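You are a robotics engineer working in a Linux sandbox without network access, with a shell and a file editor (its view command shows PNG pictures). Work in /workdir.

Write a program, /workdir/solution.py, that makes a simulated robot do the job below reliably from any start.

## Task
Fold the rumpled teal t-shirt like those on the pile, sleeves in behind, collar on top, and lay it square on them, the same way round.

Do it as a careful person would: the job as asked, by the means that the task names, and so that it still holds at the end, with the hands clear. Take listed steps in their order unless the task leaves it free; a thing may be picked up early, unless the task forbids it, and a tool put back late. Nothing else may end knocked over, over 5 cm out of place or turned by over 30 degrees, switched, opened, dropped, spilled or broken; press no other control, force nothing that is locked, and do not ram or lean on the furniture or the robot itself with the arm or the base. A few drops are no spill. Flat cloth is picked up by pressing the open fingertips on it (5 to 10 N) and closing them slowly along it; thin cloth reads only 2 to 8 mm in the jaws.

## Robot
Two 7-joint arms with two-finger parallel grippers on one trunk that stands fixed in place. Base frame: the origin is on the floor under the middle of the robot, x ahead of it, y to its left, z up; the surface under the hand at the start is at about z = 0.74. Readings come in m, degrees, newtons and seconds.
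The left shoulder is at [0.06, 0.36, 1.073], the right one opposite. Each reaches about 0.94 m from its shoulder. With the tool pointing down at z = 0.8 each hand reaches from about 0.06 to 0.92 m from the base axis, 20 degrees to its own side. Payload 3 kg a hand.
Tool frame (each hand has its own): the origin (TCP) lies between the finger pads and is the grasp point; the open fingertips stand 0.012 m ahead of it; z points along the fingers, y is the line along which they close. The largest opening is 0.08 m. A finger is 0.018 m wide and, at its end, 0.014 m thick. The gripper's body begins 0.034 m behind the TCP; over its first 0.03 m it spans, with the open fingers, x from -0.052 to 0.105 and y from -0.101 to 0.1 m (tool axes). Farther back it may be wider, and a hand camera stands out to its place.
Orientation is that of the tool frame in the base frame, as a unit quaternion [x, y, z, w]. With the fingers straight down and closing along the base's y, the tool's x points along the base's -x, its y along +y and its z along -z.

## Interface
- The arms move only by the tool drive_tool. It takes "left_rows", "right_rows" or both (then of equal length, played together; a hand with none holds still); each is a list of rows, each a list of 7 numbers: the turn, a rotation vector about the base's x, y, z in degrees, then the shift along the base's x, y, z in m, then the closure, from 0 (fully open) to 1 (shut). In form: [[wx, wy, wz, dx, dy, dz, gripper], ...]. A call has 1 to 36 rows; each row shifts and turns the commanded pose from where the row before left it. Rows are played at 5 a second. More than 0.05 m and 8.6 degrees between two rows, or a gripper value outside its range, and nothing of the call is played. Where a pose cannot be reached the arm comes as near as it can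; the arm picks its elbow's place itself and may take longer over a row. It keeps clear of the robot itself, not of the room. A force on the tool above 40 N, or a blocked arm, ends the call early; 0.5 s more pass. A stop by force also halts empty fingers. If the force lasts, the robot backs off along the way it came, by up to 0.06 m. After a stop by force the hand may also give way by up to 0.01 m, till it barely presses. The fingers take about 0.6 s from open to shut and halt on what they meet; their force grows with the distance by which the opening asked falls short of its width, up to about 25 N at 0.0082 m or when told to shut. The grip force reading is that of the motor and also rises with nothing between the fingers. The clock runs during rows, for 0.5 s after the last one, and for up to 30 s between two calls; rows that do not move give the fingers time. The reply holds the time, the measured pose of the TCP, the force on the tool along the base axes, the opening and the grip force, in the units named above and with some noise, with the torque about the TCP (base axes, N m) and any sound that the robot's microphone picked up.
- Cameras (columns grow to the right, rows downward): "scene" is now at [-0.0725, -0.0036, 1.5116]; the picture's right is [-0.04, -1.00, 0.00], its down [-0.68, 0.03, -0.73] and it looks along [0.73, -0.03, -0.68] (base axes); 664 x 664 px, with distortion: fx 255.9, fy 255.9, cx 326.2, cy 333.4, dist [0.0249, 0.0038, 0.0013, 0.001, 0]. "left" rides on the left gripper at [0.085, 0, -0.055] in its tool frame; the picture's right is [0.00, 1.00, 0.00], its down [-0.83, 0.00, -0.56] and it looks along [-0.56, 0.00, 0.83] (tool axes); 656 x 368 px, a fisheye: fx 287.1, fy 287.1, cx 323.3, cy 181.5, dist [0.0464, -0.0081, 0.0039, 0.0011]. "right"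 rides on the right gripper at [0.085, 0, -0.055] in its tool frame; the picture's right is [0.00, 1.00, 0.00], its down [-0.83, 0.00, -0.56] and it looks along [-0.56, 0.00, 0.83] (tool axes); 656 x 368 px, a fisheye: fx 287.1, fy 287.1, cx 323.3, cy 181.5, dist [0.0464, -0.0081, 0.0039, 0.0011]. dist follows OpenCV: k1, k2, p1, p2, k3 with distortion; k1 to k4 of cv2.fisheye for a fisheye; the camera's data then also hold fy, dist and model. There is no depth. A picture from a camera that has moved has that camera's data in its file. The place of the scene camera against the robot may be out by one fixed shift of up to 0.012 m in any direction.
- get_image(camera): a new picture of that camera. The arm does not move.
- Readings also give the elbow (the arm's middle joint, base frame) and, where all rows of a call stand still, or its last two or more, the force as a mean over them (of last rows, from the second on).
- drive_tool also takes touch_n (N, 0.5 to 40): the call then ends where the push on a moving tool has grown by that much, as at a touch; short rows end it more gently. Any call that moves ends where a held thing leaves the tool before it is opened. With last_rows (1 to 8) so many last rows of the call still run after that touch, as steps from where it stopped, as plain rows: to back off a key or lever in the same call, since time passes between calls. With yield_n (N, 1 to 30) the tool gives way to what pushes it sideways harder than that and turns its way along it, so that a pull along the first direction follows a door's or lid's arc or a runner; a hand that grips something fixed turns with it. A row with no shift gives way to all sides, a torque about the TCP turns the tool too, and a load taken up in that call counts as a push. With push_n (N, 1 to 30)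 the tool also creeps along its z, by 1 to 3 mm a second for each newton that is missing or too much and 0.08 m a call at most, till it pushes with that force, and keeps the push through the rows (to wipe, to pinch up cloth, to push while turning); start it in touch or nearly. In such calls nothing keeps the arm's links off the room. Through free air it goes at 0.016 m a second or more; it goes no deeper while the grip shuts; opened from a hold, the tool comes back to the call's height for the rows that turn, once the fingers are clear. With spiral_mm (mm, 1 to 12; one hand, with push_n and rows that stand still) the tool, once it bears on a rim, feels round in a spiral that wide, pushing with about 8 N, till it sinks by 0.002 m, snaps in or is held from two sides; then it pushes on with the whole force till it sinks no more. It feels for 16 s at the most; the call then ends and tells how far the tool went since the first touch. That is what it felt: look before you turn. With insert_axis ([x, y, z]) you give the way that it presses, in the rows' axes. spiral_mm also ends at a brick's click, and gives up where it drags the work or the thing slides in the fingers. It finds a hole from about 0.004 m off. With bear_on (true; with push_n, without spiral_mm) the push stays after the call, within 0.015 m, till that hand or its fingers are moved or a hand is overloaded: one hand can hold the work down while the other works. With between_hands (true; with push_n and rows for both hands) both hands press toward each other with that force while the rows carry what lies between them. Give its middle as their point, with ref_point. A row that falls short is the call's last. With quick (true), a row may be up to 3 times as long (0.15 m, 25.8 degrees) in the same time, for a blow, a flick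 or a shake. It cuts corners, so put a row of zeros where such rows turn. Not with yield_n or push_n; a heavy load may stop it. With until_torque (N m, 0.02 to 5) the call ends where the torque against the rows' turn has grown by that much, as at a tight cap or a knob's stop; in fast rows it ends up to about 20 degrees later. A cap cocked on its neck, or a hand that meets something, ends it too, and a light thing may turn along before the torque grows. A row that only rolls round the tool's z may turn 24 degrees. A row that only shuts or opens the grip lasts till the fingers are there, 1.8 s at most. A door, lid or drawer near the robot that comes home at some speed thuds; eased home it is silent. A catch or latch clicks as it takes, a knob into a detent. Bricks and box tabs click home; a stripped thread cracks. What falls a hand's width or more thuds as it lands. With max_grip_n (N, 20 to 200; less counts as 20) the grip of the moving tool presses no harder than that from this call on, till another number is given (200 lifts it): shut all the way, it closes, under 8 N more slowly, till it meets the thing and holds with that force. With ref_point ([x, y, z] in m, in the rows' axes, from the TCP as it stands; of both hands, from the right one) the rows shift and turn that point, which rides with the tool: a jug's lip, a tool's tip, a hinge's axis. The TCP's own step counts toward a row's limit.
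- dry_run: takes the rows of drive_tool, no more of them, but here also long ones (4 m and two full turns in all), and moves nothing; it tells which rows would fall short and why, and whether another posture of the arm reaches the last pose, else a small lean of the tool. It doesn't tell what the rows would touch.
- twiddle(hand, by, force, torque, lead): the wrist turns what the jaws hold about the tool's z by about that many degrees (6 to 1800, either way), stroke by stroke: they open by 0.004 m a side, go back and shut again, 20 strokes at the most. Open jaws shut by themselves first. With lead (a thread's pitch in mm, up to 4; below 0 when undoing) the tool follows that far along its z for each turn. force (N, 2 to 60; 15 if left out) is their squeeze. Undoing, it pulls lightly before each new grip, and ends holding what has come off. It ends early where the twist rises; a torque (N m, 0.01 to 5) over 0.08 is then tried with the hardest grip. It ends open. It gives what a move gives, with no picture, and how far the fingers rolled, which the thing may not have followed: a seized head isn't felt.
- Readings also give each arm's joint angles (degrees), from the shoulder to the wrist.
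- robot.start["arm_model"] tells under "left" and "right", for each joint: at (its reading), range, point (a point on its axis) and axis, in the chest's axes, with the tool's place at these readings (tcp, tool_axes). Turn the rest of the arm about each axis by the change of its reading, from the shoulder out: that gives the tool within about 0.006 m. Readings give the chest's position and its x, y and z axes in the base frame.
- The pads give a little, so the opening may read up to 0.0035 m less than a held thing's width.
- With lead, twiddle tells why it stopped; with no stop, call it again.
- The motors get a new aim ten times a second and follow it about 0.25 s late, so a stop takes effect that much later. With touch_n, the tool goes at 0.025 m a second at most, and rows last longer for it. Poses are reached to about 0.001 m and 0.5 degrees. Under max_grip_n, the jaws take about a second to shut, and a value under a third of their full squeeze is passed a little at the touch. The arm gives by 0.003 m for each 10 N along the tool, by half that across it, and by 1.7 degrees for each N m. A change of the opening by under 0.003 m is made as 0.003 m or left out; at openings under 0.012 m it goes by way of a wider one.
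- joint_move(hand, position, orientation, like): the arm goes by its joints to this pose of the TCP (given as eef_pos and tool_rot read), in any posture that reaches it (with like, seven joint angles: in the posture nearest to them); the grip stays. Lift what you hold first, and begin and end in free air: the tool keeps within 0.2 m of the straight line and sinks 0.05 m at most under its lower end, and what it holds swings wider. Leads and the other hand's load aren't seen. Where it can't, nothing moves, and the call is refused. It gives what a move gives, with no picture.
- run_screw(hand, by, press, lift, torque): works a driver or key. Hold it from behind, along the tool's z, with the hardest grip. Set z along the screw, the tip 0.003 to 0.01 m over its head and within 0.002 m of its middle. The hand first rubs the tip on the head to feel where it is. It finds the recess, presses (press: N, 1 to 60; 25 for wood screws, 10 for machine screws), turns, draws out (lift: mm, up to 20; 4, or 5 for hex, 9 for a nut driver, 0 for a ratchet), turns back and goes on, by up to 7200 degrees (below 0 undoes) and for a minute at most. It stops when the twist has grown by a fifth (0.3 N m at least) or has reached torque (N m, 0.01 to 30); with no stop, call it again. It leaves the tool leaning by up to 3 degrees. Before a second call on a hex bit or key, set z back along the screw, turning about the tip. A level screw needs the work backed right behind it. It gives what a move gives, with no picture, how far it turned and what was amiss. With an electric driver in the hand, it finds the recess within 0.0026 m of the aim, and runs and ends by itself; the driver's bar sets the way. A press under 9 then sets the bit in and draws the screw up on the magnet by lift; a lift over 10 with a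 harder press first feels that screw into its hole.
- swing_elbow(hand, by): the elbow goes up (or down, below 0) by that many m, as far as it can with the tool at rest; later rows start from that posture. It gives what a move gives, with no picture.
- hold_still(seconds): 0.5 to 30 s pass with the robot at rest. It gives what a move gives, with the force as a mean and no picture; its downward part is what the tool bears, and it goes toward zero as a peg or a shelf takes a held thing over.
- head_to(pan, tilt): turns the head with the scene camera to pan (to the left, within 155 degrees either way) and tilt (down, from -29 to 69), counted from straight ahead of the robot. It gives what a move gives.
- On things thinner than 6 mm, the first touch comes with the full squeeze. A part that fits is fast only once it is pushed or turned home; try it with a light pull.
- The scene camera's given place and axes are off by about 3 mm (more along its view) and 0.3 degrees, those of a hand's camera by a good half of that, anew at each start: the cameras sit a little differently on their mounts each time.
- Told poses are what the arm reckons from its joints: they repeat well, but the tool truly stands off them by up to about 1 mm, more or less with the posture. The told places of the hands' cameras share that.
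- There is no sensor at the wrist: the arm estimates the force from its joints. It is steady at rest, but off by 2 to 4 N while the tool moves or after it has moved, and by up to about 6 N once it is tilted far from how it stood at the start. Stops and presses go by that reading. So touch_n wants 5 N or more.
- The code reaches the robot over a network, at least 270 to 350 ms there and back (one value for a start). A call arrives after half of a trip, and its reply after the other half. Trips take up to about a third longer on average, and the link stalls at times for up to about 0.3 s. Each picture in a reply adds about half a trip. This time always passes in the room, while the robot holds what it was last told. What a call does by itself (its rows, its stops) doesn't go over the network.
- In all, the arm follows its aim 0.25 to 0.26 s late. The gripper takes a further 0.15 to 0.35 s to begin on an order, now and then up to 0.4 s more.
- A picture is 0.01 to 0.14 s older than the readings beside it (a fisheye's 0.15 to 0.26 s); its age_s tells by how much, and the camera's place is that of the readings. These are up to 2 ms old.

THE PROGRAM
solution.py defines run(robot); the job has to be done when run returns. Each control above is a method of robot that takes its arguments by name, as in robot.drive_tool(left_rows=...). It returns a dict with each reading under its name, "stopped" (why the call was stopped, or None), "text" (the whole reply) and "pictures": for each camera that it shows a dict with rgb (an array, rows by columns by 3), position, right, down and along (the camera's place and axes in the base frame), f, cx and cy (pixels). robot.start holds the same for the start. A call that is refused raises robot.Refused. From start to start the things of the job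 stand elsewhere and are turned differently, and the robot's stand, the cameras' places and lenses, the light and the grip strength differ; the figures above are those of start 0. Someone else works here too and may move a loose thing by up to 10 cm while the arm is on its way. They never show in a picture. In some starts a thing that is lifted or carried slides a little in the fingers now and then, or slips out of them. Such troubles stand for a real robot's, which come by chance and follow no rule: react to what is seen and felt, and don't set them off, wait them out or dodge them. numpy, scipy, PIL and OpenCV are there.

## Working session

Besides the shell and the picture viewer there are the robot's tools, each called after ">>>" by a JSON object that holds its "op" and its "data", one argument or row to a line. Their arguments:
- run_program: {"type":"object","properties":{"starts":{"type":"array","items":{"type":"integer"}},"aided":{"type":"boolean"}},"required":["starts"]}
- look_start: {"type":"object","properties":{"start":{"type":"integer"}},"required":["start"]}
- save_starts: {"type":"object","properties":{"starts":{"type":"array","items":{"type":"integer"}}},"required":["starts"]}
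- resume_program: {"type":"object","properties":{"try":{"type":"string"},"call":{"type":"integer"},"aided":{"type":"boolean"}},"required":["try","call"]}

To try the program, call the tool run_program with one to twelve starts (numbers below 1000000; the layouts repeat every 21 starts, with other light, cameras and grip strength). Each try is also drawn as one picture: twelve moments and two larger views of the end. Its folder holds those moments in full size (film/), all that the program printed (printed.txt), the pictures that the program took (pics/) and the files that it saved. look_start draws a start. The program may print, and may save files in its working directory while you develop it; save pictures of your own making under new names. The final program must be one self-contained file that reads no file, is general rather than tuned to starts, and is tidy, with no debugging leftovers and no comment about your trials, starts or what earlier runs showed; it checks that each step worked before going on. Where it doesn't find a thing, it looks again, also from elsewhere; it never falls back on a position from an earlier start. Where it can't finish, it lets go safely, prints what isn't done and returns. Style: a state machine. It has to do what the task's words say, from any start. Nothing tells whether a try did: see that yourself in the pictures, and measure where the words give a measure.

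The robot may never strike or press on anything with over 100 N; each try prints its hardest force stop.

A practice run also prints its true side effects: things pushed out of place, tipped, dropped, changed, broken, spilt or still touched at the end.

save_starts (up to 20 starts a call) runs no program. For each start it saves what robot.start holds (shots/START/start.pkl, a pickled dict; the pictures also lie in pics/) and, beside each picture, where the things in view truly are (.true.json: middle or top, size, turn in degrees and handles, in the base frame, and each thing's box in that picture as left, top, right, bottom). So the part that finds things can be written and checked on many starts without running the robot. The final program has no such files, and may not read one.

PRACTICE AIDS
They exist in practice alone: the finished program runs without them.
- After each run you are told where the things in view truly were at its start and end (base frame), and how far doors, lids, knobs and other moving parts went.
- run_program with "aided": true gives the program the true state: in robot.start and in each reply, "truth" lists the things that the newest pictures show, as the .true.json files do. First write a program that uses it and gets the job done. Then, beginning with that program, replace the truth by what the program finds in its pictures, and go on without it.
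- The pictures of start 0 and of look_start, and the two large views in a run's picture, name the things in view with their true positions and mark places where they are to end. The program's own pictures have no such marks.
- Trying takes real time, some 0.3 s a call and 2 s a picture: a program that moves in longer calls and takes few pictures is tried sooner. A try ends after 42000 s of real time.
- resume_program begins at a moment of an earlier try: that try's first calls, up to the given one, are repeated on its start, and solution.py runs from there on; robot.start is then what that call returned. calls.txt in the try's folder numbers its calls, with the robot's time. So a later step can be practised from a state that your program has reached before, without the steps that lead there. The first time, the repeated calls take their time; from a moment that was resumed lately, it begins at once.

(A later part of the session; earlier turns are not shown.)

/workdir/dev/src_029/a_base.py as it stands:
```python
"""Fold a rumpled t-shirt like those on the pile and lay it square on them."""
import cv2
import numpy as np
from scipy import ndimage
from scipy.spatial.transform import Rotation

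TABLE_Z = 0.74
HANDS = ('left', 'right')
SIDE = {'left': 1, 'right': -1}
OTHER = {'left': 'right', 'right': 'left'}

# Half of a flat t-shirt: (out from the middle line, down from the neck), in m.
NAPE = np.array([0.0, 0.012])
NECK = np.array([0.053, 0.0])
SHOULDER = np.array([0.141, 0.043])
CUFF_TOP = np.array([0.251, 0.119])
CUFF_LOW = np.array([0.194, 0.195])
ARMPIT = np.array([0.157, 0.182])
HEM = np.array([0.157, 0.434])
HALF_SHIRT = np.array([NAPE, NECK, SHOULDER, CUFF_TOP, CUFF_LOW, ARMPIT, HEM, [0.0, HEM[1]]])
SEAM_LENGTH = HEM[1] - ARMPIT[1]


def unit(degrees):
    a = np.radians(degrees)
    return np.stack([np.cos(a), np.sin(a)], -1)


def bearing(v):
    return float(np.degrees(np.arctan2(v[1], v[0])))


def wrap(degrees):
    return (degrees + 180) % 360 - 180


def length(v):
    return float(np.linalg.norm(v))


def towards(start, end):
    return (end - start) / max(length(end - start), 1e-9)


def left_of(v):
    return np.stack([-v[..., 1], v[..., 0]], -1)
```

View /workdir/runs/031_start110/film.png

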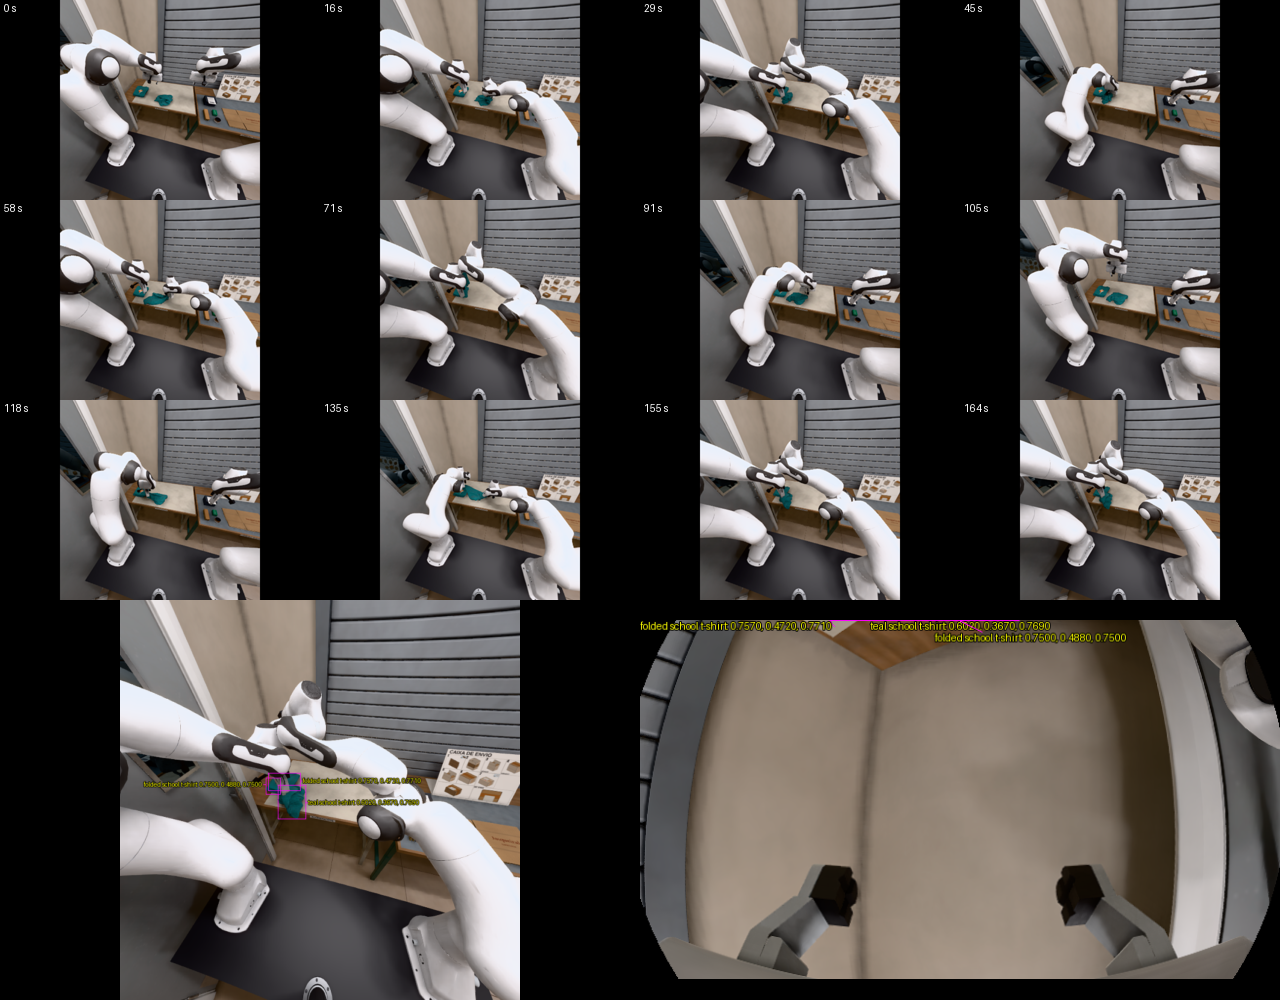

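```bash
cd /workdir; cat runs/031_start110/printed.txt | head -60; head -40 runs/031_start110/calls.txt; ls runs/031_start110/pics | head -30; wc -l dev/src/*
```

```text
Setback: the left hand fell short by 0.217 m
Setback: stopped in row 1 (left hand): the arm was blocked (arm near the other arm); the commanded pose is now the measured one
Setback: the left hand fell short by 0.220 m
Setback: the right hand fell short by 0.058 m
Setback: the left hand fell short by 0.218 m
Setback: the left hand fell short by 0.244 m
Setback: the left hand fell short by 0.244 m
Setback: the left hand fell short by 0.244 m
Setback: the left hand fell short by 0.244 m
Setback: the left hand fell short by 0.244 m
Setback: the left hand fell short by 0.244 m
Setback: the left hand fell short by 0.244 m
Setback: the left hand fell short by 0.244 m
Setback: the left hand fell short by 0.066 m
Setback: the left hand fell short by 0.066 m
Setback: the left hand fell short by 0.066 m
Setback: the left hand fell short by 0.066 m
Not done: the shirt is not folded and on the pile after many setbacks; the arms could not be brought to rest.
1 2.4 s drive_tool
2 2.8 s get_image
3 4.7 s joint_move
4 7.5 s drive_tool
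5 7.9 s get_image
6 10.6 s drive_tool
7 10.9 s get_image
8 11.8 s dry_run
9 16.1 s drive_tool
10 18.8 s drive_tool
11 20.9 s drive_tool
12 22.3 s drive_tool
13 26.2 s drive_tool
14 27.3 s drive_tool
15 29.3 s drive_tool
16 30.5 s drive_tool
17 33.0 s drive_tool
18 37.4 s drive_tool
19 37.8 s get_image
20 38.6 s dry_run
21 41.9 s drive_tool
22 44.6 s drive_tool
23 46.6 s drive_tool
24 50.1 s drive_tool
25 53.3 s drive_tool
26 53.7 s get_image
27 54.6 s dry_run
28 58.5 s drive_tool
29 61.1 s drive_tool
30 63.2 s drive_tool
31 64.7 s drive_tool
32 67.3 s joint_move
33 70.8 s drive_tool
34 71.8 s drive_tool
35 74.1 s drive_tool
36 76.5 s joint_move
37 79.8 s drive_tool
38 80.1 s get_image
39 80.9 s dry_run
40 83.8 s drive_tool
000_left.json
000_left.png
000_right.json
000_right.png
000_scene.json
000_scene.png
002_left.json
002_left.png
006_left.json
006_left.png
008_left.json
008_left.png
024_left.json
024_left.png
033_left.json
033_left.png
049_left.json
049_left.png
058_left.json
058_left.png
061_left.json
061_left.png
065_left.json
065_left.png
077_right.json
077_right.png
   54 dev/src/a_base.py
  316 dev/src/b_vision.py
  262 dev/src/c_arms.py
  819 dev/src/d_job.py
   61 dev/src/z_dev.py
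 1512 total
```

```bash
cd /workdir; cat dev/src/a_base.py dev/src/b_vision.py
```

```text
"""Fold a rumpled t-shirt like those on the pile and lay it square on them.

The shirt is opened out by its tips and drawn flat, back up. Its sides are turned in and its hem is carried to the
collar; then it is turned front up. The pile is slid to where both hands reach it, takes the shirt and is slid back.
"""
from itertools import product

import cv2
import numpy as np
from scipy import ndimage
from scipy.spatial.transform import Rotation

TABLE_Z = 0.74
HANDS = ('left', 'right')
SIDE = {'left': 1, 'right': -1}
OTHER = {'left': 'right', 'right': 'left'}

# Half of a flat t-shirt: (out from the middle line, down from the neck), in m.
NAPE = np.array([0.0, 0.012])
NECK = np.array([0.053, 0.0])
SHOULDER = np.array([0.141, 0.043])
CUFF_TOP = np.array([0.251, 0.119])
CUFF_LOW = np.array([0.194, 0.195])
ARMPIT = np.array([0.157, 0.182])
HEM = np.array([0.157, 0.434])
HALF_SHIRT = np.array([NAPE, NECK, SHOULDER, CUFF_TOP, CUFF_LOW, ARMPIT, HEM, [0.0, HEM[1]]])
SEAM_LENGTH = HEM[1] - ARMPIT[1]


def unit(degrees):
    a = np.radians(degrees)
    return np.stack([np.cos(a), np.sin(a)], -1)


def bearing(v):
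    return float(np.degrees(np.arctan2(v[1], v[0])))


def wrap(degrees):
    return (degrees + 180) % 360 - 180


def length(v):
    return float(np.linalg.norm(v))


def towards(start, end):
    return (end - start) / max(length(end - start), 1e-9)


def left_of(v):
    return np.stack([-v[..., 1], v[..., 0]], -1)


# ---------------------------------------------------------------- seeing

CELL = 0.002
GRID_CORNER = np.array([1.15, 0.80])
GRID = GRID_CORNER - CELL * np.moveaxis(np.indices((400, 650)), 0, -1)


def to_cells(points):
    return (GRID_CORNER - np.asarray(points)) / CELL


def project(picture, points):
    """Pixels at which points of the base frame show in a picture."""
    rays = points - np.asarray(picture['position'])
    x, y, z = (rays @ np.asarray(picture[axis]) for axis in ('right', 'down', 'along'))
    k = picture['dist']
    if picture['model'] == 'fisheye':
        r = np.hypot(x, y) + 1e-12
        a = np.arctan2(r, z)
        scale = a * (1 + a**2 * (k[0] + a**2 * (k[1] + a**2 * (k[2] + a**2 * k[3])))) / r
        u, v = x * scale, y * scale
    else:
        x, y = x / np.maximum(z, 1e-3), y / np.maximum(z, 1e-3)
        r2 = x * x + y * y
        scale = 1 + r2 * (k[0] + r2 * (k[1] + r2 * k[4]))
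        u = x * scale + 2 * k[2] * x * y + k[3] * (r2 + 2 * x * x)
        v = y * scale + k[2] * (r2 + 2 * y * y) + 2 * k[3] * x * y
    return np.stack([picture['cx'] + picture['f'] * u, picture['cy'] + picture['fy'] * v], -1)


class TopView:
    """A picture redrawn as seen from above, true to scale at height z."""

    def __init__(self, picture, z):
        self.z, self.eye = z, np.asarray(picture['position'])
        pixels = project(picture, np.dstack([GRID, np.full(GRID.shape[:2], z)])).astype(np.float32)
        rgb = cv2.remap(np.ascontiguousarray(picture['rgb']), pixels, None, cv2.INTER_LINEAR)
        self.rgb = cv2.GaussianBlur(rgb, (0, 0), 0.8).astype(np.float32)
        r, g, b = np.moveaxis(self.rgb, -1, 0)
        self.teal = (r < 0.7 * np.minimum(g, b) - 4) & (b > 0.7 * g) & (g > 0.7 * b)
        self.orange = (r > 1.2 * g + 10) & (r > 1.4 * b)

    def shadow(self, corners, top):
        """The cells that an upright box with this footprint hides."""
        lid = self.eye[:2] + (corners - self.eye[:2]) * (self.eye[2] - self.z) / (self.eye[2] - top)
        cells = np.round(to_cells(np.vstack([corners, lid]))[:, ::-1]).astype(np.int32)
        return cv2.fillConvexPoly(np.zeros(self.teal.shape, np.uint8), cv2.convexHull(cells), 1) > 0

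    def print_near(self, guess, radius):
        """The middle of the orange print that lies nearest to a guess, or None."""
        labels, count = ndimage.label(ndimage.binary_dilation(self.orange, iterations=4))
        marks = [GRID[(labels == i + 1) & self.orange] for i in range(count)]
        middles = [mark.mean(0) for mark in marks if 2e-4 < len(mark) * CELL**2 < 3e-3]
        return min((m for m in middles if length(m - guess) < radius), key=lambda m: length(m - guess), default=None)

    def cloths(self, allowed=True):
        """The teal patches of some size, the largest first."""
        labels, _ = ndimage.label(ndimage.binary_opening(self.teal & allowed))
        sizes = np.bincount(labels.ravel())[1:] * CELL**2
        return [Shape(ndimage.binary_fill_holes(labels == i + 1), self)
                for i in np.argsort(-sizes) if sizes[i] > 0.008]


class Shape:
    """The silhouette of a piece of cloth on the table."""

    def __init__(self, mask, view):
        self.mask, self.view = mask, view
        self.points = GRID[mask]
        self.centre = self.points.mean(0)
        self.area = len(self.points) * CELL**2
        contour = max(cv2.findContours(mask.astype(np.uint8), cv2.RETR_EXTERNAL, cv2.CHAIN_APPROX_NONE)[0], key=len)
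        self.outline = GRID[contour[:, 0, 1], contour[:, 0, 0]]
        inside, outside = (cv2.distanceTransform(m.astype(np.uint8), cv2.DIST_L2, 5) for m in (mask, ~mask))
        self.depths = CELL * np.where(mask, inside - 0.5, 0.5 - outside)
        self.shows_print = (mask & view.orange).sum() * CELL**2 > 1e-4

    def depth(self, points, order=1):
        """How far points lie inside the outline; negative outside."""
        return ndimage.map_coordinates(self.depths, np.moveaxis(to_cells(points), -1, 0), order=order, mode='nearest')

    def around(self, point, radius):
        return self.points[np.linalg.norm(self.points - point, axis=1) < radius]

    def farthest_from(self, point):
        return self.outline[np.argmax(np.linalg.norm(self.outline - point, axis=1))]

    def corner(self, guess, outward, radius=0.03):
        """The point of the outline near a guess that stands out most in a direction."""
        gaps = np.linalg.norm(self.outline - guess, axis=1)
        near = self.outline[gaps < max(radius, gaps.min() + CELL)]
        height = near @ outward
        return near[height > height.max() - CELL].mean(0)

    def inward(self, tip):
        return towards(tip, self.around(tip, 0.04).mean(0))

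    def angle_at(self, tip, radius=0.025):
        return 360 * len(self.around(tip, radius)) * CELL**2 / (np.pi * radius**2)


class Frame:
    """Where a flat shirt lies: its neck, the way down to its hem and the way out to one side."""

    def __init__(self, origin, down, out):
        self.origin, self.down, self.out = origin, down, out

    def to_table(self, points):
        return self.origin + np.asarray(points) @ np.array([self.out, self.down])

    def to_shirt(self, points):
        return (points - self.origin) @ np.array([self.out, self.down]).T


class Pattern:
    """A stretch of the flat shirt's outline, to be found in a silhouette."""

    def __init__(self, corners):
        whole = np.vstack([HALF_SHIRT, HALF_SHIRT[::-1] * [-1, 1]]).astype(np.float32)
        probes = []
        for a, b in zip(corners, corners[1:]):
            across = 0.008 * left_of(towards(a, b))
            for p in np.linspace(a, b, round(length(b - a) / 0.012), endpoint=False):
                probes += [p - across, p, p + across]
        self.probes = np.array(probes)
        self.depths = np.array([cv2.pointPolygonTest(whole, tuple(p), True) for p in self.probes])

    def misfits(self, shape, poses, mirror, order=1):
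        """Mean miss in m for each pose: where the cuff's top lies, and the bearing of the hem."""
        down = unit(poses[:, 2])[:, None]
        local = self.probes - CUFF_TOP
        points = poses[:, None, :2] + local[:, :1] * mirror * left_of(down) + local[:, 1:] * down
        return np.minimum(np.abs(shape.depth(points, order) - self.depths), 0.015).mean(1)

    def settle(self, shape, pose, mirror):
        steps = np.moveaxis(np.indices((3, 3, 3)), 0, -1).reshape(-1, 3) - 1
        for size in [4] * 4 + [2] * 4 + [1] * 4 + [0.5] * 3:
            poses = pose + steps * size * np.array([0.001, 0.001, 0.5])
            misfits = self.misfits(shape, poses, mirror)
            pose = poses[np.argmin(misfits)]
        down = unit(pose[2])
        out = mirror * left_of(down)
        return misfits.min(), Frame(pose[:2] - CUFF_TOP[0] * out - CUFF_TOP[1] * down, down, out)

    def search(self, shape):
        """The best (misfit, frame) of each handedness at several places, the best first."""
        tips = shape.outline[::4]
        turns = np.arange(0, 360, 6)
        poses = np.column_stack([np.repeat(tips, len(turns), 0), np.tile(turns, len(tips))])
        found = []
        for mirror in (1, -1):
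            misfits = self.misfits(shape, poses, mirror, order=0)
            for _ in range(6):
                best = poses[np.argmin(misfits)]
                found.append(self.settle(shape, best, mirror))
                misfits[np.linalg.norm(poses[:, :2] - best[:2], axis=1) < 0.05] = np.inf
        return sorted(found, key=lambda fit: fit[0])

    def refit(self, shape, frame):
        pose = np.append(frame.to_table(CUFF_TOP), bearing(frame.down))
        return self.settle(shape, pose, np.sign(frame.out @ left_of(frame.down)))


SLEEVE = Pattern([SHOULDER, CUFF_TOP, CUFF_LOW, ARMPIT, ARMPIT + [0, 0.07]])
WHOLE_SIDE = Pattern([NECK * [-1, 1], *HALF_SHIRT])


class Side:
    """The top of a sleeve's cuff and the hem's corner below it; whole if that corner is not tucked under."""

    def __init__(self, shape, frame, cuff, hem):
        self.frame, self.cuff, self.hem = frame, cuff, hem
        self.whole = length(hem - frame.to_table(ARMPIT)) > SEAM_LENGTH - 0.012 and shape.angle_at(hem) < 150


def end_of_seam(shape, frame):
    """Follows the outline down from an armpit to the hem's corner; None where there is none."""
    armpit = frame.to_table(ARMPIT)
    start = np.argmin(np.linalg.norm(shape.outline - armpit, axis=1))
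    seams = [np.roll(shape.outline, -start, 0)[::way] for way in (1, -1)]
    seam = min(seams, key=lambda s: length(s[30] - (armpit + 0.06 * frame.down)))
    reach = np.linalg.norm(seam - armpit, axis=1)
    seam = seam[:min(200, np.argmax(np.append(reach, 1) > SEAM_LENGTH + 0.045))]
    first = np.argmax(reach > SEAM_LENGTH - 0.1)
    if not 0 < first < len(seam):
        return None
    down = towards(armpit, seam[first])
    out = left_of(down) * np.sign(left_of(down) @ frame.out)
    last = first + np.argmax(seam[first:] @ (down + out))
    bulge = np.abs((seam[:last] - armpit) @ left_of(towards(armpit, seam[last]))).max()
    return seam[last] if first < last < len(seam) - 5 and bulge < 0.03 and down @ frame.down > 0.8 else None


def find_sides(shape):
    """The sides of the shirt that show in its silhouette from the cuff to the hem."""
    seams = [(frame, end_of_seam(shape, frame)) for misfit, frame in SLEEVE.search(shape) if misfit < 0.0045]
    return [Side(shape, frame, shape.corner(frame.to_table(CUFF_TOP), frame.out, 0.015), hem)
            for frame, hem in seams if hem is not None]


def side_of_triangle(shape):
    """The side of a shirt that lies doubled along its diagonal: from the apex to the nearer end."""
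    end = shape.farthest_from(shape.centre)
    ends = [end, shape.farthest_from(end)]
    apex = shape.outline[np.argmax(np.abs((shape.outline - end) @ left_of(towards(*ends))))]
    hem = min(ends, key=lambda point: length(point - apex))
    if shape.area < 0.07 or abs(length(hem - apex) - length(HEM - CUFF_TOP)) > 0.04:
        return []
    mirror = np.sign((apex - shape.centre) @ left_of(hem - apex))
    down = unit(bearing(hem - apex) + mirror * (bearing(HEM - CUFF_TOP) - 90))
    out = mirror * left_of(down)
    return [Side(shape, Frame(apex - CUFF_TOP[0] * out - CUFF_TOP[1] * down, down, out), apex, hem)]


def edge_line(along, across, low, high, sign):
    """Straight line (slope, offset) through one long edge between low and high, and its waviness."""
    stations = np.arange(low, high, 0.01)
    edge = np.array([sign * (np.max(sign * across[np.abs(along - s) < 0.005], initial=-1) + CELL / 2)
                     for s in stations])
    line = np.polyfit(stations, edge, 1)
    return line, np.abs(edge - np.polyval(line, stations)).max()


class Oblong:
    """A folded shirt as a rectangle; axis points from its foot to its head."""

    def __init__(self, shape, axis):
        for _ in range(3):
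            along, across = ((shape.points - shape.centre) @ v for v in (axis, left_of(axis)))
            low, high = min(along.min() + 0.025, -0.01), max(along.max() - 0.035, 0.01)
            (left, wavy_l), (right, wavy_r) = (edge_line(along, across, low, high, sign) for sign in (1, -1))
            self.axis = axis
            axis = unit(bearing(axis) + np.degrees(np.arctan((left[0] + right[0]) / 2)))
        self.across = left_of(self.axis)
        self.widths = np.polyval(left - right, [low, high])
        self.width, self.wavy = self.widths.mean(), max(wavy_l, wavy_r)
        self.flare = np.degrees(np.arctan((left[0] - right[0]) / 2))
        middle = (left[1] + right[1]) / 2
        half = max(0.35 * self.width, 0.01)
        foot, _ = edge_line(across, along, middle - half, middle + half, -1)
        start = np.polyval(foot, middle)
        self.skew = np.degrees(np.arctan(foot[0]))
        self.length = along.max() + CELL / 2 - start
        self.foot = shape.centre + middle * self.across + start * self.axis
        self.centre = self.foot + self.axis * self.length / 2
        self.notch = along.max() - along[np.abs(across - middle) < 0.01].max(initial=-1)
        self.fill = shape.area / (self.width * self.length)

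    def put(self, centre, axis):
        self.centre, self.axis, self.across = centre, axis, left_of(axis)
        self.foot = centre - axis * self.length / 2

    def corners(self, margin=0.0):
        a, b = (self.length / 2 + margin) * self.axis, (self.width / 2 + margin) * self.across
        return self.centre + np.array([a + b, a - b, -a - b, b - a])

    def local(self, points):
        """Points as (along, across) from the middle."""
        return (points - self.centre) @ np.array([self.axis, self.across]).T

    def overhang(self, points):
        """How far points lie beyond the edges; negative inside."""
        return (np.abs(self.local(points)) - np.array([self.length, self.widths.max()]) / 2).max(-1)


def edge_normals(shape):
    return unit(cv2.minAreaRect(shape.outline.astype(np.float32))[2] + 90 * np.arange(4))


def squared_up(shape, axis):
    """The oblong whose head is the side of a silhouette that faces along an axis."""
    return Oblong(shape, max(edge_normals(shape), key=lambda normal: normal @ axis))


def as_folded_shirt(shape):
    """The oblong whose head is the side of a silhouette that has the neck's notch."""
    return max((Oblong(shape, normal) for normal in edge_normals(shape)), key=lambda box: box.notch)


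def find_stack(cloths):
    """The silhouette that is a neatly folded shirt with its print up, or None."""
    for cloth in cloths:
        if cloth.shows_print and cloth.area > 0.02:
            box = as_folded_shirt(cloth)
            if box.wavy < 0.012 and box.fill > 0.88:
                return cloth
    return None


def print_height(pictures, guess):
    """The height at which two pictures from different places show a print at the same spot."""
    levels = (TABLE_Z, TABLE_Z + 0.06)
    spots = [[TopView(picture, z).print_near(guess, 0.12) for picture in pictures] for z in levels]
    if any(spot is None for pair in spots for spot in pair):
        return None
    low, high = (first - second for first, second in spots)
    return levels[0] + (levels[1] - levels[0]) * (low @ (low - high)) / length(low - high)**2


def find_mat(view, shirt):
    """The near and the right edge of the even surface on which the shirt lies."""
    ring = (shirt.depths < -0.01) & (shirt.depths > -0.04)
    blue = view.rgb[..., 2] / np.median(view.rgb[ring][:, 2])
    blue[ndimage.binary_dilation(view.teal | shirt.mask, iterations=4)] = np.nan
    row, column = to_cells(shirt.centre).astype(int)
    edges = []
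    for band, start in ((blue[:, column - 90:column + 90], row), (blue[row - 40:row + 90].T, column)):
        profile = np.ma.median(np.ma.masked_invalid(band[start:]), axis=1).filled(1)
        drop = profile[4:] / np.maximum(profile[:-4], 0.01)
        first = np.argmax(drop < 0.8)
        if drop[first] >= 0.8:
            return None
        edges.append(start + first + np.argmin(drop[first:first + 4]) + 2)
    return GRID_CORNER - CELL * np.array(edges)
```

```bash
cd /workdir; cat dev/src/c_arms.py
```

```text
# ---------------------------------------------------------------- moving
#
# A pose is [x, y, z, yaw, lean x, lean y, opening]: the tool points down, is turned by yaw
# (0: camera toward the robot) and leans so that the fingers point along the lean (degrees).

XY, Z, YAW, LEAN, OPENING = slice(0, 2), 2, 3, slice(4, 6), 6
WIDE_OPEN = 0.08
THINNEST = 0.0008
TOUCH_Z = TABLE_Z + 0.015
POINT_DOWN = Rotation.from_quat([0, 1, 0, 0])
FULL_STRETCH = 0.703


class Interrupted(Exception):
    """A move did not go as planned."""


def pose(xy, z, yaw, lean=(0, 0), opening=0.0):
    return np.array([*xy, z, yaw, *lean, opening], float)


def changed(old, shift=(0, 0), up=0.0, turn=0.0, opening=None):
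    new = old + [*shift, up, turn, 0, 0, 0]
    if opening is not None:
        new[OPENING] = opening
    return new


def leaning(lean):
    return Rotation.from_rotvec([lean[1], -lean[0], 0], degrees=True)


def rotation(p):
    return leaning(p[LEAN]) * Rotation.from_euler('z', p[YAW], degrees=True) * POINT_DOWN


def shoulder(hand):
    return np.array([0.06, 0.36 * SIDE[hand], 1.073])


def heading(hand, xy):
    return bearing(xy - shoulder(hand)[XY])


def fingers_axis(p):
    tilt = np.radians(length(p[LEAN]))
    return np.append(np.sin(tilt) * towards(0, p[LEAN]), -np.cos(tilt))


def wrist(p):
    return p[:3] - 0.207 * fingers_axis(p)


def stretch(hand, p):
    """Distance from the shoulder to the end of the forearm in this pose."""
    axis, span = fingers_axis(p), wrist(p) - shoulder(hand)
    return np.hypot(span @ axis, length(span - (span @ axis) * axis) - 0.088)


def reaching(hand, xy, z, yaw, lean=(0, 0), opening=0.0):
    """A pose that leans farther outward as far as the reach needs. Open fingertips stay level with each other."""
    outward = unit(heading(hand, np.asarray(xy)))
    if opening:
        outward = unit(yaw) * np.sign(unit(yaw) @ outward)
    options = [pose(xy, z, yaw, lean + tilt * outward, opening) for tilt in range(0, 56, 2)]
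    return min(options, key=lambda p: max(stretch(hand, p), FULL_STRETCH - 0.008))


def at_ease(hand, p):
    return stretch(hand, p) < FULL_STRETCH - 0.006 and length(p[LEAN]) < 64


def clearance(poses):
    """How far each wrist keeps from the other arm, seen from above; 0 where the arms cross."""
    gaps, beyond = [], []
    for hand in HANDS:
        own, base, other = wrist(poses[hand])[XY], shoulder(OTHER[hand])[XY], wrist(poses[OTHER[hand]])[XY]
        arm = towards(base, other)
        beside = SIDE[hand] * (own - base) @ left_of(arm)
        gaps.append(abs(beside) if (own - other) @ arm < 0 else length(own - other))
        beyond.append(beside < 0)
    return 0.0 if all(beyond) else min(gaps)


def rows_along(track):
    return [[*map(float, (rotation(b) * rotation(a).inv()).as_rotvec(degrees=True)), *map(float, b[:3] - a[:3]),
             float(np.clip(1 - b[OPENING] / WIDE_OPEN, 0, 1))] for a, b in zip(track, track[1:])]


def rows_needed(start, end, step):
    """Into how many equal rows a move has to be cut, so that none shifts or turns too far."""
    fastest_turn = 8 * max(length(row[:3]) for row in rows_along(np.linspace(start, end, 9)))
    return int(np.ceil(max(length(end[:3] - start[:3]) / step, fastest_turn / 8.4) - 1e-6))


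class Linkage:
    """The joints of one arm, to foresee where its elbow will go."""

    def __init__(self, model, chest):
        self.rest, self.limits = np.radians(model['at']), np.radians(model['range']).T
        self.points, self.axes = np.add(model['point'], chest), np.array(model['axis'])
        self.tcp, self.tool = np.add(model['tcp'], chest), Rotation.from_matrix(np.transpose(model['tool_axes']))

    def approach(self, postures, p):
        """One least step of each posture toward a pose, with the elbows and the misses before it."""
        turn, shift = Rotation.identity(len(postures)), np.zeros((len(postures), 3))
        points, axes = [], []
        for point, axis, angles in zip(self.points, self.axes, (postures - self.rest).T):
            points.append(turn.apply(point) + shift)
            axes.append(turn.apply(axis))
            step = Rotation.from_rotvec(axes[-1] * angles[:, None])
            turn, shift = step * turn, step.apply(shift - points[-1]) + points[-1]
        tcp = turn.apply(self.tcp) + shift
        effects = np.stack([np.hstack([np.cross(a, tcp - q), 0.3 * a]) for a, q in zip(axes, points)], -1)
        error = np.hstack([p[:3] - tcp, 0.3 * (rotation(p) * (turn * self.tool).inv()).as_rotvec()])
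        weights = np.linalg.solve(effects @ effects.transpose(0, 2, 1) + 1e-4 * np.eye(6), error[..., None])
        steps = (effects * weights).sum(1)
        steps /= np.maximum(np.abs(steps).max(1, keepdims=True) / 0.4, 1)
        return np.clip(postures + steps, *self.limits), points[3], np.linalg.norm(error, axis=1)

    def follow(self, postures, track):
        """For each posture: the elbow's places along a track, and the worst strain by misses, limits and jerks."""
        elbows, strains = [], []
        for p in track:
            before = postures
            for _ in range(3):
                postures, elbow, miss = self.approach(postures, p)
            room = np.minimum(postures - self.limits[0], self.limits[1] - postures).min(1)
            jerk = np.abs(postures - before).max(1)
            elbows.append(elbow)
            strains.append(30 * miss + 12 * np.maximum(0.15 - room, 0) + 4 * np.maximum(jerk - 0.25, 0))
        return np.array(elbows), np.max(strains, 0)


class Arms:
    """Both arms, driven from pose to pose."""

    def __init__(self, robot):
        self.robot, self.reading = robot, robot.start
        self.links = {hand: Linkage(robot.start['arm_model'][hand], robot.start['chest position']) for hand in HANDS}
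        self.elbow_limit = {'left': 0.39, 'right': 0.55}
        self.aim = {}
        for hand in HANDS:
            self.aim[hand] = pose((0, 0), 0, 0, opening=self.reading[hand + '_grip_width'])
            self.aim[hand] = self.measured(hand)

    def measured(self, hand):
        turned = Rotation.from_quat(self.reading[hand + '_tool_rot'])
        axis = turned.apply([0, 0, 1])
        lean = np.degrees(np.arccos(np.clip(-axis[2], -1, 1))) * towards(0, axis[XY])
        yaw = bearing((leaning(lean).inv() * turned).apply([-1, 0, 0]))
        aim, position = self.aim[hand], self.reading[hand + '_eef_pos']
        return pose(position[:2], position[2], aim[YAW] + wrap(yaw - aim[YAW]), lean, aim[OPENING])

    def holds(self, hand, least=THINNEST):
        return self.aim[hand][OPENING] == 0 and self.reading[hand + '_grip_width'] > least

    def holding(self):
        return [hand for hand in HANDS if self.holds(hand)]

    def plan(self, legs):
        """The poses of each hand, row by row. A leg maps hands to poses, and 'step' to m a row."""
        tracks = {hand: [self.aim[hand]] for hand in HANDS if any(hand in leg for leg in legs)}
        for leg in legs:
            moves = {hand: (track[-1], leg.get(hand, track[-1])) for hand, track in tracks.items()}
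            count = max(leg.get('rows', 1), *(rows_needed(*move, leg.get('step', 0.049)) for move in moves.values()))
            for hand, track in tracks.items():
                track.extend(np.linspace(*moves[hand], count + 1)[1:])
        return tracks

    def play(self, tracks, **options):
        """Drives along the tracks and returns why that was stopped, or None."""
        for first in range(0, len(next(iter(tracks.values()))) - 1, 36):
            parts = {hand: track[first:first + 37] for hand, track in tracks.items()}
            rows = {hand + '_rows': rows_along(part) for hand, part in parts.items()}
            self.reading = self.robot.drive_tool(**rows, **options)
            for hand, part in parts.items():
                self.aim[hand] = changed(part[-1], opening=round(part[-1][OPENING], 4))
            if self.reading['stopped']:
                self.aim.update({hand: self.measured(hand) for hand in tracks})
                return self.reading['stopped']
        return None

    def can_reach(self, *legs):
        """Whether the arms could go through these legs without falling short or meeting each other."""
        tracks = self.plan(legs)
        count = len(next(iter(tracks.values())))
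        picks = np.unique(np.linspace(0, count - 1, 25).round().astype(int))
        rows = {hand + '_rows': rows_along([track[i] for i in picks]) for hand, track in tracks.items()}
        return 'every row is in reach' in self.robot.dry_run(**rows)['text']

    def arrange_elbows(self, *legs, tight=False):
        """Swings the elbows, with the tools at rest in free air, so that they stay tucked in along these legs."""
        for hand, track in self.plan(legs).items():
            aim, inward = self.aim[hand], np.arange(-20, 71, 10)
            turn, roll = SIDE[hand] * heading(hand, aim[XY]), SIDE[hand] * aim[YAW]
            guesses = np.outer(inward, [0.65, 0, -1, 0, 0.6, 0, 0]) + [-turn, 30, 0, 100, 0, 60, roll - turn]
            postures = np.radians([self.reading[hand + '_joint angles'], *guesses])
            for _ in range(10):
                postures = self.links[hand].approach(postures, aim)[0]
            elbows, strains = self.links[hand].follow(postures, track)
            spread = (SIDE[hand] * elbows[..., 1] + np.clip(0.5 * (elbows[..., 0] - 0.15), 0, 0.06)).max(0)
            excess = np.maximum(spread - (0 if tight else self.elbow_limit[hand]), 0)
            costs = 100 * excess + strains + np.abs(postures[:, 2])
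            best = np.argmin(costs)
            if costs[best] < costs[0] - 0.5 and aim[Z] > TABLE_Z + 0.08:
                self.take_posture(hand, postures[best])

    def take_posture(self, hand, posture):
        aim = self.aim[hand]
        try:
            self.reading = self.robot.joint_move(hand=hand, position=aim[:3].tolist(),
                                                 orientation=rotation(aim).as_quat().tolist(),
                                                 like=np.degrees(posture).tolist())
        except self.robot.Refused:
            return
        if self.reading['stopped']:
            self.aim[hand] = self.measured(hand)
            raise Interrupted(self.reading['stopped'])

    def travel(self, *legs):
        """Moves through free air with the elbows tucked in."""
        self.arrange_elbows(*legs)
        self.move(*legs)

    def move(self, *legs):
        """Moves leg by leg and makes sure that the hands arrive and keep what they hold."""
        tracks = self.plan(legs)
        carrying = [hand for hand in self.holding() if hand not in tracks or tracks[hand][-1][OPENING] < 1e-6]
        stopped = self.play(tracks)
        if stopped:
            raise Interrupted(stopped)
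        for hand in tracks:
            aim, actual = self.aim[hand], self.measured(hand)
            miss = length(aim[:3] - actual[:3])
            if miss > 0.006 or length(aim[3:6] - actual[3:6]) > 3:
                self.aim[hand] = actual
            if miss > 0.025:
                raise Interrupted(f'the {hand} hand fell short by {miss:.3f} m')
        if not all(self.holds(hand) for hand in carrying):
            raise Interrupted('the cloth slipped out of the fingers')

    def pinch(self, hands, floor=TOUCH_Z, least=THINNEST):
        """Presses the open fingertips on the cloth below them, shuts them along it and tells if they hold enough."""
        for hand in hands:
            down = changed(self.aim[hand], up=floor - 0.008 - self.aim[hand][Z])
            self.play(self.plan([{hand: down, 'step': 0.005}]), touch_n=6)
        pressed = {hand: changed(self.aim[hand], up=-0.0015, turn=0.2, opening=0.75 * self.aim[hand][OPENING])
                   for hand in hands}
        shut = {hand: changed(pressed[hand], turn=0.6, opening=0) for hand in hands}
        rested = {hand: changed(shut[hand], turn=-0.8) for hand in hands}
        self.play(self.plan([pressed, {**shut, 'rows': 3}, {**rested, 'rows': 2}]))
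        return all(self.holds(hand, least) for hand in hands)

    def releasing(self, poses, opening=0.03, shift=(0, 0)):
        """Legs that open the fingers at these poses and lift them clear of the cloth."""
        opened = {hand: changed(p, turn=0.6, opening=opening) for hand, p in poses.items()}
        return [{**opened, 'rows': 2},
                {**{hand: changed(p, shift, up=0.003) for hand, p in opened.items()}, 'rows': 2},
                {hand: changed(p, shift, up=0.06) for hand, p in opened.items()} | {'step': 0.03}]
```

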